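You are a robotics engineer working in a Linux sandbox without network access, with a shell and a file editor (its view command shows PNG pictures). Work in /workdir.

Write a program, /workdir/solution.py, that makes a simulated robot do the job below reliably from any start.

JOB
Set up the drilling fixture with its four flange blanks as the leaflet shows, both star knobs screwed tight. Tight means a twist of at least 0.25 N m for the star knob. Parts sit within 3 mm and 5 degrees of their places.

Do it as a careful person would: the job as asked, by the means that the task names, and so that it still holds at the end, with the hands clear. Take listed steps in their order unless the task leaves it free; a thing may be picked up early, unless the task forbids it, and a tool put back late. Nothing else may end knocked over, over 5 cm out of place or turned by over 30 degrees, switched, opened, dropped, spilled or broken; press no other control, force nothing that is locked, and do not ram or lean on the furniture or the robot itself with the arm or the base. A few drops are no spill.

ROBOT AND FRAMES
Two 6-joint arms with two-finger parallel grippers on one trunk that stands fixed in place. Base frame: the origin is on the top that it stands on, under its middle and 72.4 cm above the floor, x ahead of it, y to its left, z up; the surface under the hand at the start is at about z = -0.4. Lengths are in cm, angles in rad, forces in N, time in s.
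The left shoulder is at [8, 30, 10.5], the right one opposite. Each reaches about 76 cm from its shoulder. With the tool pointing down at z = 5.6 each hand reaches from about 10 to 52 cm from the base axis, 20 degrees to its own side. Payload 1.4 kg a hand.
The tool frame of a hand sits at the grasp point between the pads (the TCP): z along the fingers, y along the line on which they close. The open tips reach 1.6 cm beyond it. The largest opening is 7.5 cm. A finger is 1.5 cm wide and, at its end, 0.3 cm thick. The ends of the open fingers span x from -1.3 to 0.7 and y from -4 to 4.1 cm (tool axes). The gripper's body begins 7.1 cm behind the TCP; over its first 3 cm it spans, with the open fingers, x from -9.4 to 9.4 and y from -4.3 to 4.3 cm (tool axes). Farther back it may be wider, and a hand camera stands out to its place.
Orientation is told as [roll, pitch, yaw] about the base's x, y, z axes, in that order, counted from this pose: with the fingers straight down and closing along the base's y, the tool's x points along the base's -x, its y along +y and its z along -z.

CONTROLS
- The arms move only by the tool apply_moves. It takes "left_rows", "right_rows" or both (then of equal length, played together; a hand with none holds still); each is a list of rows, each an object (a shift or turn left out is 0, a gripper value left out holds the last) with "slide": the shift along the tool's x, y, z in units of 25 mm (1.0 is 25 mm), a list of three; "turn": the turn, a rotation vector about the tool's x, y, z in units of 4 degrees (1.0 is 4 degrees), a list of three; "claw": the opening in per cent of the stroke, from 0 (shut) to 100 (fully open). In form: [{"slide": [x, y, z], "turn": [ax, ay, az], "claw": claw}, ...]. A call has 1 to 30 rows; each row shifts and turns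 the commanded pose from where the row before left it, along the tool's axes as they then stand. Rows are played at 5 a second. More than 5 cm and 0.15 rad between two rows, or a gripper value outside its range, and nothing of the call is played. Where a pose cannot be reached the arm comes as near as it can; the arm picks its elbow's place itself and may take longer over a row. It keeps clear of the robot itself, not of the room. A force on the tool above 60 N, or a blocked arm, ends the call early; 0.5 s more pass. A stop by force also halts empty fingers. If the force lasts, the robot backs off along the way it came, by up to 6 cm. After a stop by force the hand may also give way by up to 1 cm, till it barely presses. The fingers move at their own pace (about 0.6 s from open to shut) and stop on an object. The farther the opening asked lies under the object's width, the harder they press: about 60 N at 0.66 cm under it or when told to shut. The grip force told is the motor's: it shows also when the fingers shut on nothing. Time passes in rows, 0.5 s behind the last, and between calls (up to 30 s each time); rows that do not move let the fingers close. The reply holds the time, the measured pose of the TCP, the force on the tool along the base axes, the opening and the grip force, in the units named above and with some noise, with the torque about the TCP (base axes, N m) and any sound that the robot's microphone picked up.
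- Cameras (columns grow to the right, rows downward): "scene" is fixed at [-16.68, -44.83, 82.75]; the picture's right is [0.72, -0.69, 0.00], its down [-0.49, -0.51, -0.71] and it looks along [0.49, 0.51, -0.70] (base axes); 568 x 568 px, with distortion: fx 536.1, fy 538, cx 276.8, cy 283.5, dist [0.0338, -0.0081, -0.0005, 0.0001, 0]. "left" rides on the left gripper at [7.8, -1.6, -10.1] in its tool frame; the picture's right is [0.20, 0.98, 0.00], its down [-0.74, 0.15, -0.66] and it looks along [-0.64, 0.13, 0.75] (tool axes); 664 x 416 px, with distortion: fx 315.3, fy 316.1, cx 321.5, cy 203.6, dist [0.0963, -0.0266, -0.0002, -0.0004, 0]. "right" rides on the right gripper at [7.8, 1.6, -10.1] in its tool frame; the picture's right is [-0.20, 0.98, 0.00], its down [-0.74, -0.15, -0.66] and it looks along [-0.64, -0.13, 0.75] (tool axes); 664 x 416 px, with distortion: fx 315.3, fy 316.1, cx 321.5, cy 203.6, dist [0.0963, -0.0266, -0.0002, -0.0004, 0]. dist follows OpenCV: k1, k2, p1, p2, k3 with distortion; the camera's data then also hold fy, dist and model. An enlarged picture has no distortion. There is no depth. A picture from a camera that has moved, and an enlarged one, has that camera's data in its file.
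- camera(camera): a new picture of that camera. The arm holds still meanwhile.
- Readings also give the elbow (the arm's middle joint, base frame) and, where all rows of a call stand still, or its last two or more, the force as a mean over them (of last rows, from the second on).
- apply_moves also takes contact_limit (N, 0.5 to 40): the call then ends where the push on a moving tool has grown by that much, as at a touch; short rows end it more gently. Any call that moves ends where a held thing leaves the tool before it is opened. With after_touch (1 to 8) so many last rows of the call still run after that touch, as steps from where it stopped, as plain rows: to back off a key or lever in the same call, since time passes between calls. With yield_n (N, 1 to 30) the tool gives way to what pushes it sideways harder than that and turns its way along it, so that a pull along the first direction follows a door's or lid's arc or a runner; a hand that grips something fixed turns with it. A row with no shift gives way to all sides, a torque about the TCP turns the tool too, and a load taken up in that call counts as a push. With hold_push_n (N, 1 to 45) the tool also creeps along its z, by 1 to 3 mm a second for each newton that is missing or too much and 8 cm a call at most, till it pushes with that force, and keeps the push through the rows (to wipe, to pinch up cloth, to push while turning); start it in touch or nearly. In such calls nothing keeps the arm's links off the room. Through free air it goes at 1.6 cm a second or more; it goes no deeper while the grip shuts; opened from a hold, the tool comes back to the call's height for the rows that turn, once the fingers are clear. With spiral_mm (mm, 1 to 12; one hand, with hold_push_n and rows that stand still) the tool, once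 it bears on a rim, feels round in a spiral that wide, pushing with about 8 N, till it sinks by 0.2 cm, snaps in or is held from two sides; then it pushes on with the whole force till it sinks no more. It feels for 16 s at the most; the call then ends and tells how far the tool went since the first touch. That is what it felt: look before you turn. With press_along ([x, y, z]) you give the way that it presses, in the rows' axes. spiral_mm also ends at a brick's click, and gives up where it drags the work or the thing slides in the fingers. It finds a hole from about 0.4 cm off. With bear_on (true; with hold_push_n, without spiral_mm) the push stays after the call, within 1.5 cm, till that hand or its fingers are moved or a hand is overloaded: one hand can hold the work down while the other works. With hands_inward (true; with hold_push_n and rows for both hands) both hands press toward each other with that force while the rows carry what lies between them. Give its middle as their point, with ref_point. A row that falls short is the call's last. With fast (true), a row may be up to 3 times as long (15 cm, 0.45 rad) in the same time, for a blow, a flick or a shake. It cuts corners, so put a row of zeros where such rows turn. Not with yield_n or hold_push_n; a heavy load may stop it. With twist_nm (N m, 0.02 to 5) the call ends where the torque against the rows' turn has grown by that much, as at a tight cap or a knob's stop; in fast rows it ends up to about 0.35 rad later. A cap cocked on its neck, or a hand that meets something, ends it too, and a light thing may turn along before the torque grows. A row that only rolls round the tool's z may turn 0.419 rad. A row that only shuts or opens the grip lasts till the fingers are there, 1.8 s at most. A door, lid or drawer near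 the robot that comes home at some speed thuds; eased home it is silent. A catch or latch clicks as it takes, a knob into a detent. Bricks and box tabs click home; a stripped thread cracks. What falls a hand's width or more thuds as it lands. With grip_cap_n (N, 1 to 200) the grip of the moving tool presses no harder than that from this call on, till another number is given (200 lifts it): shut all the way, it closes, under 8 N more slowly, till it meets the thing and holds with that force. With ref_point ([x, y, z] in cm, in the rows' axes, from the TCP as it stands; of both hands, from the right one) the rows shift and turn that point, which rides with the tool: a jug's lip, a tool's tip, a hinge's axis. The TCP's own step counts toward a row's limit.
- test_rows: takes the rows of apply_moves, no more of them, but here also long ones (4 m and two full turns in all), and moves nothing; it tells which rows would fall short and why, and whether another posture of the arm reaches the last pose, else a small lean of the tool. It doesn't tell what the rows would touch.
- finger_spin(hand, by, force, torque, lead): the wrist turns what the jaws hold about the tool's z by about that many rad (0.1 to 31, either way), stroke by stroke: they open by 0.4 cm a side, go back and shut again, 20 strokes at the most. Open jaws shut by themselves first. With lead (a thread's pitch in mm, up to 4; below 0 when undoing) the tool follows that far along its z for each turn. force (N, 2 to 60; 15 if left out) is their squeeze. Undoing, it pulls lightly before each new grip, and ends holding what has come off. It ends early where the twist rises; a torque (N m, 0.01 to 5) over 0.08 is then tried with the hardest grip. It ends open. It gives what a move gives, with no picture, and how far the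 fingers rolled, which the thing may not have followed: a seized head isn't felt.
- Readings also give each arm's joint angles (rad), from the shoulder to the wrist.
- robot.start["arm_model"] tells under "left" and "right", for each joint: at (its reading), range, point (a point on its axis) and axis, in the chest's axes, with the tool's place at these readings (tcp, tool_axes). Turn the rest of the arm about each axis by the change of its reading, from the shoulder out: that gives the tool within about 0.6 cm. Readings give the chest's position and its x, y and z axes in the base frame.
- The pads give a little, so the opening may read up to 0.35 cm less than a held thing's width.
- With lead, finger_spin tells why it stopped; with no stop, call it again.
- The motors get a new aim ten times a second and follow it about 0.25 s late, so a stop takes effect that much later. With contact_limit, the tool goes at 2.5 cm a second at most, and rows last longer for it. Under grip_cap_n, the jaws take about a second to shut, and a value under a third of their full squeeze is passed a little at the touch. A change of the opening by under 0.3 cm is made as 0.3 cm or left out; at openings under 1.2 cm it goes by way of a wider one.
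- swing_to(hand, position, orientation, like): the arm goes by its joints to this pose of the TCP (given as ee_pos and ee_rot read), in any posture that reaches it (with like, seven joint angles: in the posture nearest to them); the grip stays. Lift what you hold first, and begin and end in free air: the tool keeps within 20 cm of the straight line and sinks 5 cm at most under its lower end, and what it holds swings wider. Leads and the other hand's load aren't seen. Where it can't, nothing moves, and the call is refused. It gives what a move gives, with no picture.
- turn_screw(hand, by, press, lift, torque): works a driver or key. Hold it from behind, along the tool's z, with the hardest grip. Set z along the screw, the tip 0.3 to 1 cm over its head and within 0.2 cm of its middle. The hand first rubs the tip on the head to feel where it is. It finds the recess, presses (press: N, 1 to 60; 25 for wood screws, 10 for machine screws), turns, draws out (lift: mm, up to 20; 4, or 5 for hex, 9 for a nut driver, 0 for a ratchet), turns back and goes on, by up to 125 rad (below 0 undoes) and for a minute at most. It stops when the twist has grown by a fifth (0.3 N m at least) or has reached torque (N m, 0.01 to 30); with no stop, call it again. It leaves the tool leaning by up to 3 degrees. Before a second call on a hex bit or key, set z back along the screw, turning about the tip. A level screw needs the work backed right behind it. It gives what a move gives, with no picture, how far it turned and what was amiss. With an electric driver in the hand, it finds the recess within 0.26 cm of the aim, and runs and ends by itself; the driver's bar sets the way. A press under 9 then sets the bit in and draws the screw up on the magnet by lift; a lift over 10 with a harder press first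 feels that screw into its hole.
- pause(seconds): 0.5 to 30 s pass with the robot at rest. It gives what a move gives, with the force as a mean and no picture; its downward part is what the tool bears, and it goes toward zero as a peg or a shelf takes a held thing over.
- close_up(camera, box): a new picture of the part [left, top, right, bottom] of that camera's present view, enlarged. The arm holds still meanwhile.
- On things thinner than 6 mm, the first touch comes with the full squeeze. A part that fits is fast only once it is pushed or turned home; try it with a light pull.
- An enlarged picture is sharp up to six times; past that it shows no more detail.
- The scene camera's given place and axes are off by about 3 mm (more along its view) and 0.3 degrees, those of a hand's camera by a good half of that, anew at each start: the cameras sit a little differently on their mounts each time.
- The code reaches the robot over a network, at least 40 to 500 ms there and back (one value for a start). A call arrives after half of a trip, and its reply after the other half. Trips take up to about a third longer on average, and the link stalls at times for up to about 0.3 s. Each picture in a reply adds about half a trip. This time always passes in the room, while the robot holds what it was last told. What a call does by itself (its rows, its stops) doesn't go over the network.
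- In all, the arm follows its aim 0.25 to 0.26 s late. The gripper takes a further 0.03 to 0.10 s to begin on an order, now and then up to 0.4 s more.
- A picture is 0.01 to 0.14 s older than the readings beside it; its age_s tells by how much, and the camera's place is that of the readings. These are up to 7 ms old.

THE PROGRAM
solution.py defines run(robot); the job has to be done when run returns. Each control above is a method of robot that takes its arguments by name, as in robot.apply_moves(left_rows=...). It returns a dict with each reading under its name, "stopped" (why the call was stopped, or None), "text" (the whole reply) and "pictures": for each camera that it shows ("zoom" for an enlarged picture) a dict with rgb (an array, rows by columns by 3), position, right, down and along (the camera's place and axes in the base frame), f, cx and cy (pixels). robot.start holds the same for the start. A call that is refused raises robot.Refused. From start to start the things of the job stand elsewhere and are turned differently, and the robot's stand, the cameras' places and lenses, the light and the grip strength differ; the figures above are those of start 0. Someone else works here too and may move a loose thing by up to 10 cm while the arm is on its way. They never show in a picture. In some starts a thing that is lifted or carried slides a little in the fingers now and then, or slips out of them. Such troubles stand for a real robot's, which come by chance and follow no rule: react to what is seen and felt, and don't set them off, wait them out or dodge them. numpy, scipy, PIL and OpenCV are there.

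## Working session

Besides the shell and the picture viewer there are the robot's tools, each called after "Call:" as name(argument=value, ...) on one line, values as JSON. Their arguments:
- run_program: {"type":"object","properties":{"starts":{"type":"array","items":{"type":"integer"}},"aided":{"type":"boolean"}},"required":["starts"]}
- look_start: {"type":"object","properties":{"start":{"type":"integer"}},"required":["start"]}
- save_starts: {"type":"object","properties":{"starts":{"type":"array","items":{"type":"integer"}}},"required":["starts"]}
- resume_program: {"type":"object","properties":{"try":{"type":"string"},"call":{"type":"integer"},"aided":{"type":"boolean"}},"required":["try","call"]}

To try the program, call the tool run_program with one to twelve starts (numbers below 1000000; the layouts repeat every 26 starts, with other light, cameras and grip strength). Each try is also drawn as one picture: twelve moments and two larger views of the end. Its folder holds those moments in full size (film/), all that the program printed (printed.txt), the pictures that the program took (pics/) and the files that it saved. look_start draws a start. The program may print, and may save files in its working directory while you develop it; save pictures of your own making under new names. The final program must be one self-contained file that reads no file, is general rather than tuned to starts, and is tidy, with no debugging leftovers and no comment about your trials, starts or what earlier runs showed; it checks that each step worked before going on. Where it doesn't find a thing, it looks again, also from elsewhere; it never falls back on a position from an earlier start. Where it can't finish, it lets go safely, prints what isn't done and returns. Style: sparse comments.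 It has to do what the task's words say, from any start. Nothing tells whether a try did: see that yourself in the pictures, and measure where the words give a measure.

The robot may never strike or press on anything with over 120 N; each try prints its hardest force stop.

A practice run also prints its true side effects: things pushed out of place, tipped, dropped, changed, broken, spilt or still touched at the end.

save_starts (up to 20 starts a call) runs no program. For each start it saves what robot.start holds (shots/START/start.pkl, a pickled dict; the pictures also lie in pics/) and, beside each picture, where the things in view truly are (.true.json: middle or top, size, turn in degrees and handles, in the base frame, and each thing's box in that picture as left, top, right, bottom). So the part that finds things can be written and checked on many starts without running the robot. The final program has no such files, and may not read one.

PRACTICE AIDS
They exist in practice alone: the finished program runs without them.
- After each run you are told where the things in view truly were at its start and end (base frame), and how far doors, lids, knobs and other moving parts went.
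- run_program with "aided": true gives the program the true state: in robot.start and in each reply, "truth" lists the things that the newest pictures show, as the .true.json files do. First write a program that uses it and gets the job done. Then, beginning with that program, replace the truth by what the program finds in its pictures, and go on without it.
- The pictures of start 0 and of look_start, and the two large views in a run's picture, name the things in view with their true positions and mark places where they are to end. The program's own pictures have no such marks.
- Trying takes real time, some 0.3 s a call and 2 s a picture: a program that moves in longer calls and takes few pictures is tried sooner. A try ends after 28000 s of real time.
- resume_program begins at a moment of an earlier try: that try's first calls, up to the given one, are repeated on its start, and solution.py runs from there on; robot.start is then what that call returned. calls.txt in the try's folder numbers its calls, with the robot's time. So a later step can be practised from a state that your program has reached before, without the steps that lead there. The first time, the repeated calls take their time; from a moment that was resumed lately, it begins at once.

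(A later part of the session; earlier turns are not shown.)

Call:
run_program(starts=[33,35,36,37,38,58,74,66])

```text
start 33: the program ran to its end; ended at 1598 s after 882 calls; force stops 0; side effects: none; picture: runs/032_start33/film.png
truly, at the start (base frame, cm): locating pin middle [46.8, 4.6, 1.3], turned 94.0 degrees; flange blank middle [20.1, -14.2, 0.9], turned -112.0 degrees; locating pin middle [25.1, 16.3, 1.6], turned -9.0 degrees; flange blank middle [24.5, -37.0, 0.9], turned 116.0 degrees; locating pin middle [26.7, 6.4, 1.3], turned 179.0 degrees; flange blank middle [52.2, -19.8, 0.9], turned 11.0 degrees; locating pin middle [47.7, 0.9, 1.6], turned 61.0 degrees; flange blank middle [36.6, -40.5, 0.9], turned 176.0 degrees; tooling ball middle [9.6, 11.4, 2.4], turned -111.0 degrees; brass setting puck middle [44.6, 37.0, 1.7], turned 102.0 degrees; lift spring middle [11.5, 16.1, 1.3], turned 61.0 degrees; bridge clamp middle [27.7, -28.3, 0.7], turned -8.0 degrees; thick washer middle [30.5, 19.7, 0.2], turned -35.0 degrees; bridge clamp middle [31.0, -49.7, 0.7], turned -90.0 degrees; thick washer middle [54.0, -8.8, 0.2], turned 72.0 degrees; star knob middle [14.4, 0.0, 1.0], turned 162.0 degrees
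truly, at the end (base frame, cm): locating pin middle [41.7, -18.0, 2.4], turned -57.0 degrees; flange blank middle [31.9, -4.6, 4.1], turned -173.0 degrees; flange blank middle [40.8, -4.0, 4.1], turned 179.0 degrees; flange blank middle [32.7, -18.6, 4.1], turned 1.0 degrees; flange blank middle [41.7, -18.0, 4.1], turned 177.0 degrees; tooling ball middle [32.3, -11.5, 3.2], turned -74.0 degrees; brass setting puck middle [41.3, -11.0, 2.5], turned -143.0 degrees; lift spring middle [37.2, -18.3, 3.5], turned -17.0 degrees; bridge clamp middle [36.3, -4.3, 5.5], turned 4.0 degrees; thick washer middle [36.4, -4.4, 6.9], turned -19.0 degrees; lift spring middle [36.5, -4.3, 3.5], turned 57.0 degrees; bridge clamp middle [37.2, -18.2, 5.5], turned 4.0 degrees; thick washer middle [37.3, -18.3, 6.9], turned -8.0 degrees; star knob middle [37.2, -18.3, 9.3], turned 107.0 degrees; star knob middle [36.4, -4.3, 9.3], turned -104.0 degrees; clamp rest middle [47.9, -37.7, 0.4], turned -87.0 degrees
A star knob is tight at 0.00 N m.
A star knob is tight at 0.00 N m.
real 2106 calls 882 troubles 11 leant 0 blocked 0

start 35: the program ran to its end; ended at 1565 s after 911 calls; force stops 0; side effects: none; picture: runs/032_start35/film.png
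truly, at the start (base frame, cm): locating pin middle [31.5, 26.1, 1.0], turned -24.0 degrees; flange blank middle [-1.1, -17.9, 0.2], turned 28.0 degrees; locating pin middle [36.3, 34.5, 1.0], turned 68.0 degrees; flange blank middle [17.3, -18.1, 0.2], turned -27.0 degrees; locating pin middle [43.0, 56.0, 1.0], turned -1.0 degrees; flange blank middle [21.6, 22.3, 0.2], turned -30.0 degrees; locating pin middle [51.9, 16.6, 1.0], turned -123.0 degrees; flange blank middle [15.0, -7.8, 0.2], turned -45.0 degrees; tooling ball middle [57.8, 20.8, 1.7], turned 55.0 degrees; brass setting puck middle [36.4, 27.4, 0.4], turned -103.0 degrees; lift spring middle [20.9, 9.2, 0.7], turned -17.0 degrees; bridge clamp middle [26.9, -33.5, 0.1], turned -119.0 degrees; thick washer middle [28.4, 45.4, -0.5], turned 14.0 degrees; lift spring middle [58.5, 27.3, 0.7], turned -39.0 degrees; bridge clamp middle [29.5, -19.7, 0.1], turned -112.0 degrees; thick washer middle [18.0, 2.2, -0.5], turned -86.0 degrees
truly, at the end (base frame, cm): flange blank middle [30.3, 0.3, 3.4], turned -32.0 degrees; locating pin middle [39.1, -1.6, 1.8], turned 58.0 degrees; flange blank middle [39.1, -1.6, 3.4], turned -98.0 degrees; locating pin middle [30.3, 0.3, 1.8], turned -106.0 degrees; flange blank middle [33.2, 14.0, 3.4], turned -60.0 degrees; locating pin middle [33.2, 14.0, 1.8], turned -124.0 degrees; flange blank middle [42.0, 12.1, 3.4], turned 43.0 degrees; tooling ball middle [31.8, 7.2, 2.5], turned -37.0 degrees; brass setting puck middle [40.6, 5.2, 1.9], turned 21.0 degrees; lift spring middle [34.8, -0.6, 2.9], turned 122.0 degrees; bridge clamp middle [34.8, -0.7, 4.9], turned 168.0 degrees; thick washer middle [37.6, 13.0, 6.2], turned -34.0 degrees; lift spring middle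 [37.6, 13.0, 2.9], turned -84.0 degrees; bridge clamp middle [37.7, 13.0, 4.9], turned -12.0 degrees; thick washer middle [34.7, -0.6, 6.2], turned -174.0 degrees; star knob middle [37.7, 13.1, 8.7], turned 163.0 degrees
A star knob is tight at 0.00 N m.
A star knob is tight at 0.00 N m.
real 2135 calls 911 troubles 16 leant 0 blocked 0

start 36: the program ran to its end; ended at 1724 s after 1085 calls; force stops 0; side effects: none; picture: runs/032_start36/film.png
truly, at the start (base frame, cm): locating pin middle [45.1, 27.8, 1.1], turned 103.0 degrees; flange blank middle [30.0, -37.8, 0.3], turned 22.0 degrees; locating pin middle [22.2, -9.7, 0.8], turned -22.0 degrees; flange blank middle [12.6, -47.0, 0.3], turned -146.0 degrees; locating pin middle [31.7, 4.6, 1.1], turned 103.0 degrees; flange blank middle [16.9, -12.5, 0.3], turned 95.0 degrees; locating pin middle [47.9, -1.5, 1.1], turned 170.0 degrees; flange blank middle [24.2, -21.8, 0.3], turned 7.0 degrees; tooling ball middle [11.0, 0.2, 1.8], turned -65.0 degrees; brass setting puck middle [36.9, 32.5, 1.2], turned -22.0 degrees; lift spring middle [17.8, 9.7, 0.8], turned -154.0 degrees; bridge clamp middle [51.7, -49.1, 0.2], turned 157.0 degrees; thick washer middle [21.9, -2.8, -0.4], turned 5.0 degrees; lift spring middle [15.6, -3.0, 0.8], turned 19.0 degrees; bridge clamp middle [37.4, -31.9, 0.2], turned -81.0 degrees; thick washer middle [49.8, -14.0, -0.4], turned 95.0 degrees
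truly, at the end (base frame, cm): locating pin middle [30.4, -6.8, 1.9], turned -19.0 degrees; flange blank middle [33.3, -20.4, 3.5], turned 54.0 degrees; flange blank middle [42.1, -18.6, 3.5], turned -83.0 degrees; flange blank middle [39.2, -4.9, 3.5], turned 97.0 degrees; flange blank middle [30.4, -6.8, 3.5], turned 51.0 degrees; tooling ball middle [31.9, -13.6, 2.6], turned -4.0 degrees; brass setting puck middle [40.7, -11.7, 2.0], turned -120.0 degrees; bridge clamp middle [37.8, -19.5, 5.0], turned -168.0 degrees; thick washer middle [37.7, -19.6, 6.3], turned 6.0 degrees; bridge clamp middle [34.7, -5.8, 5.0], turned 12.0 degrees; thick washer middle [34.8, -5.8, 6.3], turned 34.0 degrees; star knob middle [34.8, -5.8, 8.8], turned 126.0 degrees; star knob middle [37.7, -19.5, 8.8], turned 108.0 degrees
A star knob is tight at 0.00 N m.
A star knob is tight at 0.00 N m.
real 2248 calls 1085 troubles 15 leant 0 blocked 0

start 37: the program ran to its end; ended at 1998 s after 1068 calls; force stops 0; side effects: none; picture: runs/032_start37/film.png
truly, at the start (base frame, cm): locating pin middle [21.6, 19.3, 1.3], turned -110.0 degrees; flange blank middle [24.7, -43.0, 0.5], turned 173.0 degrees; locating pin middle [48.3, -31.3, 1.3], turned -71.0 degrees; flange blank middle [32.1, -44.3, 0.5], turned -92.0 degrees; flange blank middle [15.4, -29.7, 0.5], turned -33.0 degrees; locating pin middle [23.2, -5.8, 1.3], turned 9.0 degrees; flange blank middle [18.7, -57.3, 0.5], turned -150.0 degrees; tooling ball middle [45.2, -24.5, 2.0], turned 41.0 degrees; brass setting puck middle [17.1, 12.5, 1.4], turned -54.0 degrees; lift spring middle [46.4, -18.1, 1.0], turned 35.0 degrees; bridge clamp middle [11.7, -51.0, 0.4], turned 87.0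 degrees; thick washer middle [28.3, 4.8, -0.2], turned -92.0 degrees; lift spring middle [10.0, -16.3, 1.0], turned -50.0 degrees; bridge clamp middle [59.3, -55.8, 0.4], turned -113.0 degrees; thick washer middle [22.7, -35.8, -0.2], turned -134.0 degrees; star knob middle [13.4, 3.6, 0.6], turned 15.0 degrees
truly, at the end (base frame, cm): 
A star knob is tight at 0.00 N m.
A star knob is tight at 0.00 N m.
real 2629 calls 1068 troubles 14 leant 0 blocked 0

start 38: the program ran to its end; ended at 1956 s after 1162 calls; force stops 0; side effects: none; picture: runs/032_start38/film.png
truly, at the start (base frame, cm): locating pin middle [48.2, -3.5, 1.0], turned 80.0 degrees; flange blank middle [20.2, -10.5, 0.6], turned -34.0 degrees; locating pin middle [41.5, 4.9, 1.3], turned 165.0 degrees; flange blank middle [31.7, -43.1, 0.6], turned 127.0 degrees; locating pin middle [5.1, -8.5, 1.3], turned -150.0 degrees; flange blank middle [23.7, -24.8, 0.6], turned -123.0 degrees; locating pin middle [48.5, 16.2, 1.3], turned -99.0 degrees; flange blank middle [50.1, -10.9, 0.6], turned 178.0 degrees; tooling ball middle [14.3, 5.5, 2.1], turned -118.0 degrees; brass setting puck middle [28.6, 6.8, 1.4], turned -152.0 degrees; lift spring middle [11.3, -16.6, 1.0], turned 51.0 degrees; bridge clamp middle [49.4, -31.0, 0.6], turned -47.0 degrees; thick washer middle [21.3, 9.4, -0.1], turned 169.0 degrees; lift spring middle [52.3, -1.5, 1.0], turned -7.0 degrees; bridge clamp middle [17.0, -46.2, 0.4], turned -158.0 degrees; thick washer middle [20.0, 17.9, -0.1], turned 90.0 degrees
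truly, at the end (base frame, cm): flange blank middle [30.6, -5.9, 3.8], turned -42.0 degrees; flange blank middle [31.3, -19.9, 3.8], turned 157.0 degrees; flange blank middle [40.4, -19.4, 3.8], turned -98.0 degrees; locating pin middle [30.6, -5.9, 2.1], turned -108.0 degrees; flange blank middle [39.5, -5.4, 3.8], turned -106.0 degrees; tooling ball middle [31.0, -12.9, 2.9], turned -141.0 degrees; brass setting puck middle [40.0, -12.4, 2.2], turned -36.0 degrees; bridge clamp middle [35.8, -19.7, 5.2], turned 4.0 degrees; thick washer middle [35.2, -5.6, 6.6], turned 150.0 degrees; bridge clamp middle [35.1, -5.6, 5.2], turned -177.0 degrees; thick washer middle [35.9, -19.6, 6.6], turned 17.0 degrees; star knob middle [35.1, -5.7, 9.1], turned -75.0 degrees; star knob middle [35.9, -19.6, 9.1], turned -25.0 degrees
A star knob is tight at 0.00 N m.
A star knob is tight at 0.00 N m.
real 2677 calls 1162 troubles 19 leant 0 blocked 0

start 58: the program ran to its end; ended at 1718 s after 1004 calls; force stops 0; side effects: none; picture: runs/032_start58/film.png
truly, at the start (base frame, cm): locating pin middle [20.4, 6.6, 0.9], turned 147.0 degrees; locating pin middle [31.8, -5.4, 0.9], turned 130.0 degrees; flange blank middle [52.8, -30.4, 0.1], turned -69.0 degrees; locating pin middle [38.6, 25.5, 0.9], turned 32.0 degrees; flange blank middle [20.7, -35.2, 0.1], turned -131.0 degrees; locating pin middle [54.0, -15.8, 0.9], turned 46.0 degrees; flange blank middle [44.3, -47.7, 0.1], turned -63.0 degrees; tooling ball middle [57.2, -21.9, 1.6], turned -95.0 degrees; brass setting puck middle [46.0, 22.8, 1.0], turned 128.0 degrees; lift spring middle [23.8, -14.1, 0.6], turned -1.0 degrees; bridge clamp middle [70.1, -45.4, 0.0], turned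 112.0 degrees; thick washer middle [27.3, -18.4, -0.6], turned -153.0 degrees; lift spring middle [47.8, -1.8, 0.6], turned 97.0 degrees; bridge clamp middle [34.1, -39.8, 0.0], turned -97.0 degrees; thick washer middle [27.9, 15.8, -0.6], turned 62.0 degrees; star knob middle [17.4, 21.2, 0.2], turned 99.0 degrees
truly, at the end (base frame, cm): flange blank middle [33.8, -12.6, 3.3], turned -89.0 degrees; flange blank middle [37.0, -26.2, 3.3], turned -41.0 degrees; locating pin middle [33.8, -12.6, 1.7], turned 47.0 degrees; flange blank middle [45.7, -24.1, 3.3], turned -87.0 degrees; flange blank middle [42.6, -10.5, 3.3], turned -50.0 degrees; tooling ball middle [35.5, -19.4, 2.4], turned 74.0 degrees; brass setting puck middle [44.2, -17.3, 1.8], turned 105.0 degrees; lift spring middle [41.4, -25.2, 2.8], turned -44.0 degrees; bridge clamp middle [38.3, -11.6, 4.8], turned -167.0 degrees; thick washer middle [38.2, -11.6, 6.1], turned 136.0 degrees; lift spring middle [38.1, -11.5, 2.8], turned 79.0 degrees; bridge clamp middle [41.4, -25.2, 4.8], turned 13.0 degrees; thick washer middle [41.5, -25.2, 6.1], turned 32.0 degrees; star knob middle [41.4, -25.2, 8.6], turned 108.0 degrees; star knob middle [38.2, -11.5, 8.6], turned -135.0 degrees; clamp rest middle [55.3, -42.4, -0.4], turned -77.0 degrees
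A star knob is tight at 0.00 N m.
A star knob is tight at 0.00 N m.
real 2521 calls 1004 troubles 12 leant 0 blocked 0

start 74: the program ran to its end; ended at 4991 s after 1876 calls; force stops 0; side effects: none; picture: runs/032_start74/film.png
truly, at the start (base frame, cm): locating pin middle [45.6, -7.0, 1.4], turned 84.0 degrees; flange blank middle [25.0, -35.1, 0.7], turned 78.0 degrees; locating pin middle [23.4, -10.3, 1.4], turned 174.0 degrees; flange blank middle [23.1, -59.9, 0.7], turned 177.0 degrees; locating pin middle [29.1, 19.8, 1.4], turned 47.0 degrees; flange blank middle [25.1, -45.0, 0.7], turned -138.0 degrees; locating pin middle [23.6, -22.0, 1.4], turned 87.0 degrees; flange blank middle [31.7, -53.2, 0.7], turned -62.0 degrees; tooling ball middle [35.3, 20.2, 2.2], turned 126.0 degrees; brass setting puck middle [24.7, 5.7, 1.5], turned -13.0 degrees; lift spring middle [5.7, 13.1, 1.1], turned 175.0 degrees; bridge clamp middle [49.6, -63.3, 0.5], turned -20.0 degrees; thick washer middle [21.8, -28.1, 0.0], turned -119.0 degrees; lift spring middle [11.5, -7.2, 1.1], turned 100.0 degrees; bridge clamp middle [51.1, -36.4, 0.5], turned -59.0 degrees; thick washer middle [16.6, -29.0, 0.0], turned -74.0 degrees
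truly, at the end (base frame, cm): locating pin middle [40.2, -29.5, 2.2], turned 38.0 degrees; flange blank middle [25.0, -35.1, 0.7], turned 78.0 degrees; locating pin middle [29.3, -17.0, 2.2], turned -64.0 degrees; flange blank middle [23.1, -59.9, 0.7], turned 177.0 degrees; locating pin middle [31.3, -30.8, 2.2], turned -27.0 degrees; flange blank middle [25.1, -45.0, 0.7], turned -138.0 degrees; locating pin middle [38.1, -15.6, 2.2], turned 73.0 degrees; flange blank middle [31.7, -53.2, 0.7], turned -62.0 degrees; tooling ball middle [32.6, 15.6, 1.5], turned -152.0 degrees; brass setting puck middle [24.7, 5.7, 1.5], turned -13.0 degrees; lift spring middle [5.7, 13.1, 1.1], turned 175.0 degrees; bridge clamp middle [49.6, -63.3, 0.5], turned -20.0 degrees; thick washer middle [21.8, -28.1, 0.0], turned -119.0 degrees; lift spring middle [11.5, -7.2, 1.1], turned 100.0 degrees; bridge clamp middle [51.1, -36.4, 0.5], turned -59.0 degrees; thick washer middle [16.6, -29.0, 0.0], turned -74.0 degrees
Stopped: a ball could not be fitted.
Not done: fit 1 x ball, fit 1 x puck, fit 2 x spring, fit 4 x flange, fit 2 x clamp, fit 2 x washer, fit 2 x knob, tighten 2 x knob
real 6803 calls 1876 troubles 32 leant 0 blocked 0

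start 66: the program ran to its end; ended at 2237 s after 1138 calls; force stops 0; side effects: none; picture: runs/032_start66/film.png
truly, at the start (base frame, cm): locating pin middle [11.7, 6.3, 1.4], turned 66.0 degrees; flange blank middle [4.8, -51.2, 0.6], turned -133.0 degrees; locating pin middle [21.9, 9.1, 1.4], turned -80.0 degrees; flange blank middle [11.9, -42.0, 0.6], turned 18.0 degrees; locating pin middle [18.3, -15.0, 1.4], turned 89.0 degrees; flange blank middle [20.5, -53.8, 0.6], turned -169.0 degrees; locating pin middle [42.6, -30.1, 1.4], turned -82.0 degrees; flange blank middle [15.4, -65.5, 0.6], turned -56.0 degrees; tooling ball middle [47.6, 17.2, 2.1], turned 10.0 degrees; brass setting puck middle [23.1, 1.2, 1.5], turned 24.0 degrees; lift spring middle [16.5, -24.4, 1.1], turned 27.0 degrees; bridge clamp middle [43.8, -51.6, 0.5], turned 77.0 degrees; thick washer middle [43.0, -14.6, -0.1], turned -88.0 degrees; lift spring middle [32.7, 17.3, 1.1], turned -69.0 degrees; bridge clamp middle [56.9, -58.2, 0.5], turned -173.0 degrees; thick washer middle [5.8, 14.6, -0.1], turned -22.0 degrees
truly, at the end (base frame, cm): flange blank middle [32.9, -36.6, 3.8], turned -18.0 degrees; locating pin middle [24.0, -35.8, 2.2], turned -5.0 degrees; flange blank middle [34.1, -22.7, 3.8], turned 4.0 degrees; locating pin middle [32.9, -36.6, 2.2], turned 28.0 degrees; flange blank middle [25.2, -21.9, 3.8], turned -109.0 degrees; flange blank middle [23.9, -35.9, 3.8], turned 18.0 degrees; tooling ball middle [24.6, -28.9, 2.9], turned -33.0 degrees; brass setting puck middle [33.6, -29.6, 2.3], turned -119.0 degrees; lift spring middle [28.4, -36.2, 3.3], turned 139.0 degrees; bridge clamp middle [13.7, 6.5, 0.5], turned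 141.0 degrees; thick washer middle [43.0, -14.6, -0.1], turned -88.0 degrees; bridge clamp middle [29.8, -22.2, 5.3], turned 174.0 degrees; thick washer middle [5.8, 14.6, -0.1], turned -22.0 degrees; star knob middle [5.6, -8.6, 0.7], turned 37.0 degrees; star knob middle [20.5, -6.8, 0.7], turned 57.0 degrees; clamp rest middle [36.2, -57.0, 0.1], turned -95.0 degrees
Stopped: a clamp could not be fitted.
Not done: fit 1 x clamp, fit 2 x washer, fit 2 x knob, tighten 2 x knob
real 3105 calls 1138 troubles 14 leant 0 blocked 0
```

```bash
cd /workdir; grep -E "PICK|PRINT|spot" runs/032_start74/log.txt | grep -A22 -m1 "SLIP ball" | cut -c1-105; echo; grep -E "PICK|PRINT" runs/032_start66/log.txt | grep -A12 -m1 "SLIP clamp" | cut -c1-105
```

```text
315 735s PRINT Trying again: TEST SLIP ball
388 920s PICK ball right 31.8 15.8 2.9; lean 30 w 2.2 price 3.9 -> 0. -4.5 1.2;
391 927s   spot ball 0.23 0.77 moved -0.46 -0.18 -0.07; tilt 17 low -0.06
391 927s PRINT Trying again: the ball is not where it was
449 1081s PRINT Trying again: no ball is to be found
503 1235s PICK ball left 32.1 17.8 1.4; lean 113 w 2.2 price 27.6 -> -30.3 -16.1 -0.6;
506 1247s   spot ball 0.16 1.01 moved 0.1 -0.07 0.19; tilt 88 low 0.04
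506 1247s PRINT Trying again: the ball is not where it was
565 1423s PRINT Trying again: no ball is to be found
621 1584s PRINT Trying again: no ball is to be found
673 1716s PRINT Trying again: no ball is to be found
725 1850s PICK ball right 40.3 -30.3 5.1; lean -0 w 2.2 price 3.3 -> 0. -4.5 1.2;
728 1856s   spot ball 0.13 0.65 moved 0.18 0.2 0.1 ; tilt 15 low 2.25
728 1856s PRINT Trying again: the ball is not where it was
784 2011s PICK ball left 33.1 18.5 1.5; lean 97 w 2.2 price 29.2 -> -27.3 -13.9 -0.6;
788 2027s   spot ball 0.11 1.00 moved -0.16 0.14 -0.12; tilt 90 low -0.23
788 2027s PRINT Trying again: the ball is not where it was
836 2143s PICK ball right 32.5 -33. 6.2; lean 7 w 2.2 price 2.2 -> 0. -4.5 1.2;
839 2153s   spot ball 0.06 0.89 moved 0.05 0.1 0.08; tilt 5 low 3.35
839 2153s PRINT Trying again: the ball is not where it was
893 2288s PICK ball left 31.2 15.5 2.9; lean 38 w 2.2 price 4.5 -> 0. -4.5 1.2;
897 2300s   spot ball 0.30 0.87 moved 0.19 -0.71 -0.46; tilt 13 low -1.10
897 2300s PRINT Trying again: the ball is not where it was

615 1187s PRINT Trying again: TEST SLIP clamp
618 1190s PICK clamp right 43.7 -51.3 0.9; lean 7 w 2.6 price 2.5 -> 7. 0. 3.6;
630 1213s PRINT Trying again: TEST SLIP clamp
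633 1216s PICK clamp right 47. -52.4 0.9; lean 15 w 2.6 price 3.0 -> 7. 0. 3.6;
635 1220s PICK clamp right 55. -57.7 0.9; lean 38 w 2.6 price 9.8 -> -7. -0. 3.6;
688 1286s PICK clamp right 47. -52.5 1. ; lean -165 w 2.6 price 112.4 -> -34.1 -15.8 0.9;
704 1316s PICK clamp left 16.3 7.3 1. ; lean 180 w 2.6 price 107.5 -> -27.5 -3.8 0.9;
722 1353s PRINT Trying again: the clamp is not where it was
738 1404s PICK clamp right 25.3 -0.4 0.9; lean -0 w 2.6 price 2.3 -> 7. 0. 3.6;
741 1419s PICK clamp left 25.8 -0.4 1. ; lean 172 w 2.6 price 110.0 -> -30.2 -17.9 0.9;
758 1453s PICK clamp right 13.4 1.1 0.9; lean -158 w 2.6 price 105.0 -> 25.6 -1.8 0.9;
777 1497s PICK clamp right 25.3 -53.4 0.9; lean 180 w 2.6 price 109.3 -> -33.1 -19.3 0.9;
794 1529s PICK clamp right 11.4 6.6 0.9; lean 180 w 2.6 price 109.1 -> 20.8 -4.4 0.9;
```

```bash
cd /workdir && wc -l src/*.py && cat src/70_spot.py
```

```text
    94 src/10_base.py
    82 src/20_kin.py
    95 src/25_clear.py
   166 src/30_shapes.py
    45 src/35_parts.py
   174 src/40_view.py
    94 src/50_room.py
    68 src/55_calib.py
    64 src/58_route.py
   349 src/60_arm.py
    96 src/65_find.py
   239 src/70_spot.py
   191 src/75_survey.py
   190 src/80_plan.py
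   291 src/85_handle.py
   125 src/87_knob.py
    92 src/90_job.py
    28 src/95_run.py
  2483 total


# ---------------------------------------------------------------- finding the parts

RESTING_TILTS = {'pin': (0, 25, 51, 90, 128, 180), 'ball': (0, 96), 'puck': (0, 90, 180), 'spring': (0, 90),
                 'flange': (0, 25, 90, 132, 180), 'washer': (0, 30, 90), 'knob': (0, 48, 90, 180),
                 'clamp': (0, 39, 90, 180)}
DIRECTIONS = 12


def coarse_scale(kind):
    return 5 if kind == 'clamp' else 9


@functools.lru_cache(None)
def templates(kind, elevation, distance):
    """A part's edges in all its resting poses, seen from the south: column, row and direction of each point."""
    solid, turns, cells, sizes = SOLIDS[kind], [], [], []
    R = about(0, -PI / 2 - elevation * DEG)
    camera = frame(-distance * R[:, 2], R)
    view = View(np.zeros((201, 201, 1), np.uint8), coarse_scale(kind) * distance, (100, 100), camera)
    for tilt in RESTING_TILTS[kind]:
        headings = range(0, 360, {'clamp': 6, 'ball': 8, 'pin': 10}.get(kind, 15))
        if tilt in (0, 180):
            headings = {'clamp': range(0, 180, 6), 'knob': range(0, 45, 9)}.get(kind, [0])
        for heading in headings:
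            turn = about(2, heading * DEG) @ about(0, tilt * DEG)
            _, uv, across = outline(view, solid, frame(-turn @ solid.middle, turn))
            direction = np.round(np.arctan2(across[:, 1], across[:, 0]) / PI * DIRECTIONS) % DIRECTIONS
            turns.append(turn)
            cells.append(np.c_[np.round(uv - 100), direction][np.linspace(0, len(uv) - 1, 64).astype(int)])
            sizes.append(len(uv) * solid.spacing)
    return np.array(turns), np.array(cells, np.int32), np.array(sizes)


def edge_layers(crop):
    """At half the crop's size: how clearly an edge of each direction passes each pixel."""
    strength = norm(crop.slopes(), axis=2)
    clear = strength / (1 + 0.5 * strength + 0.5 * cv2.dilate(strength, np.ones((3, 3), np.uint8)))
    a = 2 * PI * np.arange(DIRECTIONS) / DIRECTIONS
    layers = np.maximum(crop.slopes() @ np.float32([np.cos(a), np.sin(a)]) / (strength[..., None] + 1e-6), 0) ** 2
    layers = cv2.dilate(layers * clear[..., None], np.ones((3, 3), np.uint8))
    layers = cv2.GaussianBlur(layers, (0, 0), 1.3)[::2, ::2]
    return layers - 0.5 * cv2.GaussianBlur(layers, (0, 0), 4)


def guesses(crop, layers, kind, reach):
    """The resting poses of a part that match the middle of the crop best, with their merits."""
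    scale = coarse_scale(kind)
    sight, distance = crop.pose[:3, 2], crop.f / scale / 2
    turns, cells, sizes = templates(kind, 7 * round(np.arcsin(-sight[2]) / DEG / 7), 18 if distance < 30 else 70)
    way = np.arange(-int(reach * scale), int(reach * scale) + 1)
    spots = np.array([(u, v) for u in way for v in way[u % 2::2]]) + crop.centre.astype(int) // 2
    stride = np.array([DIRECTIONS, DIRECTIONS * layers.shape[1], 1], np.int32)
    scores = np.array([layers.take((spots @ stride[:2])[:, None] + c @ stride, mode='clip').mean(1) for c in cells])
    merits = (scores.max(1) - 0.12 + 0.04 * (turns[:, 2, 2] > 0.99)) * sizes ** 0.5
    bearing = about(2, np.arctan2(crop.pose[1, 0], crop.pose[0, 0]))
    found = []
    for k in np.argsort(-merits)[:16]:
        R = bearing @ turns[k]
        if scores[k].max() > 0.2 and all(angle_between(R[:, 2], pose[:3, 2]) > 0.4 for _, _, pose in found):
            middle = crop.pose[:3, 3] + distance * crop.rays(2 * spots[scores[k].argmax()])
            found.append((merits[k], kind, frame(middle - R @ SOLIDS[kind].middle, R)))
    return found[:6 if kind == 'pin' else 3]


def grounded(room, solid, pose, eye):
    """The poses along the line of sight in which the solid rests on the table, a board or the fixture."""
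    middle = apply(pose, solid.middle)
    ray = (middle - eye) / (middle - eye)[2]
    lowest = apply(pose, solid.hull)[:, 2].min()
    tops = [thing.blocks()[0] for thing in room.furniture if thing.kind in ('plate', 'board')]

    def depth(top, level):
        return top.distance(np.r_[(middle + ray * (level - lowest))[:2], top.pose[2, 3]])

    levels = [top.pose[2, 3] + top.half[2] for top in tops]
    levels = [level for top, level in zip(tops, levels) if depth(top, level) < -0.2]
    if not levels or all(depth(top, room.level) > 0 for top in tops):
        levels.append(room.level)
    for level in room.plate[2, 3] + np.array([1, 2, 3.2, 4.5, 6]):
        if room.gap_to_fitted(apply(pose, solid.hull) + ray * (level - lowest) - 0.5 * EZ) < 0.4:
            levels.append(level)
    return [shifted(pose, ray * (level - lowest)) for level in levels]


def swayed(solid, pose, x):
    """The pose shifted, and turned about the solid's middle, along the base's axes."""
    R = rot(x[3:6]) @ pose[:3, :3]
    return frame(apply(pose, solid.middle) + x[:3] - R @ solid.middle, R)


def colours(view, thing):
    """Lower quartile, median and upper quartile of the thing's tones; lightness counts from its surroundings."""
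    middle = apply(inverse(view.pose), thing.centre())
    way = np.linspace(-1.4, 1.4, 27) * thing.solid.reach
    uv = view.pixels(middle + np.array(list(itertools.product(way, way, [0]))))
    uv = uv[view.shows(uv)]
    back = inverse(thing.pose)
    behind = view.pose[:3, 3] + view.rays(uv) * (middle[2] + 2 * thing.solid.reach)
    own = thing.solid.hides(apply(back, behind), apply(back, view.pose[:3, 3]))
    if own.all() or not own.any():
        return np.zeros((3, 3))
    tones = sample(view.tones(1.0), uv)
    return np.percentile(tones[own] - [np.percentile(tones[~own, 0], 70), 0, 0], [20, 50, 80], axis=0).T


def looks_like(view, thing):
    light, red, yellow = colours(view, thing)
    grey = -0.25 < yellow[0] < 0.27 and -0.17 < red[0] < 0.24
    return {'pin': grey and light[0] < -0.12, 'puck': yellow[2] > 0.5 and 0.1 < red[2] < 0.7,
            'spring': yellow[0] > 0.6 and red[1] < 0.6, 'knob': red[0] > 0.27 and red[1] > 0.75 * yellow[1],
            'clamp': yellow[1] < -0.14 and red[0] < -0.05, 'washer': grey and light[1] > -0.75,
            'ball': grey and light[1] > -1, 'flange': grey and light[1] > -0.9}[thing.kind]


def refit(view, thing, covers, sigma=(0.5, 0.5, 0.3, 0.12, 0.12, 0.2), span=0.3, last_width=None):
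    """Fits a part's pose to the picture; 'score' is the share of its edges that are there."""
    solid, pose = thing.solid, thing.pose
    scale = view.f / norm(thing.centre() - view.pose[:3, 3])
    fit = fit_edges(lambda x: staged(view, view.pose, [Thing(thing.kind, swayed(solid, pose, x))], covers),
                    sigma, span * scale, last_width=last_width or max(0.9, 0.045 * scale))
    found = Thing(thing.kind, swayed(solid, pose, fit.x))
    found.score, found.eye = fit.weakest, view.pose[:3, 3]
    found.shown = fit.count / max(len(solid.edges(apply(inverse(found.pose), view.pose[:3, 3]))[0]), 1)
    evidence = fit.weakest - 0.25 + 0.05 * (found.pose[2, 2] > 0.95)
    facing = abs(found.pose[:3, 2] @ unit(found.eye - found.centre()))
    if facing < 0.3 and thing.kind == 'washer' or facing > 0.93 and thing.kind == 'ball':
        evidence *= 0.4
    found.merit = evidence * (fit.count * solid.spacing) ** 0.5
    found.quality = evidence * min(found.shown, 1) ** 2
    return found


def right_way_up(view, thing, covers):
    """Tells apart the two ways up of a pin by its edges, and of a clamp by its dark pegs on the blue bar."""
    both = [thing, refit(view, thing.flipped(), covers)]
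    if thing.kind == 'clamp':
        away, facing = sorted(both, key=lambda t: t.pose[:3, 2] @ (t.centre() - t.eye))
        points = apply(facing.pose, [[(x * side, 0, 0.6) for x in (4.5, 2.5)] for side in (1, -1)])
        uv = view.project(points)
        uv = uv[view.shows(uv).all(1) & (unit(points[:, 0] - thing.eye) @ facing.pose[:3, 2] > 0.2)]
        peg, bar = sample(view.tones(1.0), uv)[..., 2].mean(0) if len(uv) else (0, 0)
        if bar < -0.11:
            return facing if peg > 0.4 * bar else away
    return max(both, key=lambda t: t.merit)


def identify(room, view, point, kinds, reach=1.7):
    """The part that the picture shows near the point, if any."""
    crop = view.facing(point, reach + 3.3, 18)
    layers = edge_layers(crop)
    found = [(*guess, crop) for kind in kinds if kind != 'clamp' for guess in guesses(crop, layers, kind, reach)]
    if 'clamp' in kinds and (len(kinds) == 1 or np.percentile(crop.tones(1.0)[60:-60, 60:-60, 2], 15) < -0.12):
        crop = view.facing(point, 13, 10)
        found += [(*guess, crop) for guess in guesses(crop, edge_layers(crop), 'clamp', 6.5)]
    found = [guess for guess in found if guess[0] > 1.7 or looks_like(guess[3], Thing(*guess[1:3]))]
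    found.sort(key=lambda guess: -guess[0])
    scale = np.clip(view.f / norm(point - view.pose[:3, 3]), 12, 24)
    best = None
    for merit, kind, guess, _ in found[:8]:
        if merit < 0.55 * found[0][0]:
            break
        for pose in grounded(room, SOLIDS[kind], guess, view.pose[:3, 3]):
            near = view.facing(Thing(kind, pose).centre(), 1.4 * SOLIDS[kind].reach, scale)
            thing = refit(near, Thing(kind, pose), room.near(Thing(kind, pose)))
            if ((best is None or thing.merit > best.merit) and room.has_room_for(thing) and
                    (thing.score > 0.68 or looks_like(near, thing))):
                best = thing
    if best:
        best.quality *= min(1, view.f / norm(point - view.pose[:3, 3]) / 12)
    return best


def notable_points(room, view):
    """Places on the table where edges of many directions meet."""
    scale = view.f / norm(view.on_level(np.array(view.free.shape[::-1]) * [0.5, 0.4], room.level) - view.pose[:3, 3])
    field = view.edge_field(0.7)
    found = np.zeros((0, 3))
    for blur in (0.9 * max(scale, 6), 0.55 * max(scale, 6)):
        variety = cv2.GaussianBlur(norm(field, axis=2), (0, 0), blur)
        variety -= norm(cv2.GaussianBlur(field, (0, 0), blur), axis=2)
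        variety -= np.median(variety[view.free > 0]) if view.free.any() else 0
        peaks = np.argwhere((variety == cv2.dilate(variety, np.ones((5, 5)))) & (variety > 0.8 / max(blur, 9)))
        for peak in peaks[np.argsort(-variety[tuple(peaks.T)])]:
            point = view.on_level(peak[::-1], room.level + 1.5)
            if (norm(found - point, axis=1) > 1.8).all():
                found = np.vstack([found, point])
    sharp = view.f / norm(found - view.pose[:3, 3], axis=1) > 5
    return found[sharp & room.is_open(found)]


def in_line(view, thing, point, margin):
    """Whether the point lies before or behind the thing."""
    hull = cv2.convexHull(np.float32(view.project(apply(thing.pose, thing.solid.hull))))
    inward = cv2.pointPolygonTest(hull, tuple(view.project(point)), True)
    return inward > -margin * view.f / norm(point - view.pose[:3, 3])


def unexplained(room, view):
    """A copy of the view without the edges of the fixture and its fitted parts."""
    things = fixture(room.plate) + room.fitted
    scale = view.f / norm(room.plate[:3, 3] + 2 * EZ - view.pose[:3, 3])
    fit = fit_edges(lambda x: staged(view, nudged(view.pose, x), things), [0.2] * 3 + [0.008] * 3, 0.25 * scale,
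                    last_width=max(0.07 * scale, 1))
    view = View(view.rgb, view.f, view.centre, view.pose, view.free.copy())
    back = view.pose @ inverse(nudged(view.pose, fit.x))
    for _, _, solid, pose, others in staged(view, view.pose, [Thing(t.kind, back @ t.pose, t.solid) for t in things]):
        _, uv, across = outline(view, solid, pose, others)
        for middle, along in zip(uv, across[:, ::-1] * [1, -1] * solid.spacing * scale / 2):
            ends = np.int32(np.round([middle - along, middle + along]))
            cv2.polylines(view.free, [ends], False, 0, int(0.22 * scale) + 1)
    return view


def fixture_points(room, view, kind):
    """Places all over the fixture at which a part may have come to rest."""
    counts = (4, 2) if kind == 'clamp' else (8, 5)
    spots = list(itertools.product(*(((np.arange(n) + 0.5) / n - 0.5) * side for n, side in zip(counts, PLATE_SIZE))))
    points = []
    for pile in apply(room.plate, [[(x, y, z) for z in (6, 4.3, 2.8, 0.8)] for x, y in spots + STUDS]):
        points += [point + 0.7 * EZ for point in pile[:-1] if room.gap_to_fitted(point) < 1][:1] + [pile[-1]]
    points = np.array(points)
    inside = (abs(view.project(points) / view.free.shape[::-1] - 0.5) < 0.5).all(1)
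    return points[inside & (apply(inverse(view.pose), points)[:, 2] > 8)]


def search(room, view, points, kinds, known, least):
    """The parts that the picture shows near the points, besides the known ones."""
    found, kept = [], []
    for point in points:
        if not any(in_line(view, thing, point, 0.6) for thing in known):
            thing = identify(room, view, point, kinds)
            if thing and thing.score > least and thing.shown > 0.3:
                found.append(thing)
    for thing in sorted(found, key=lambda t: -t.merit):
        if not any(in_line(view, other, thing.centre(), 0.1) for other in [*known, *kept]):
            kept.append(thing)
    return kept
```

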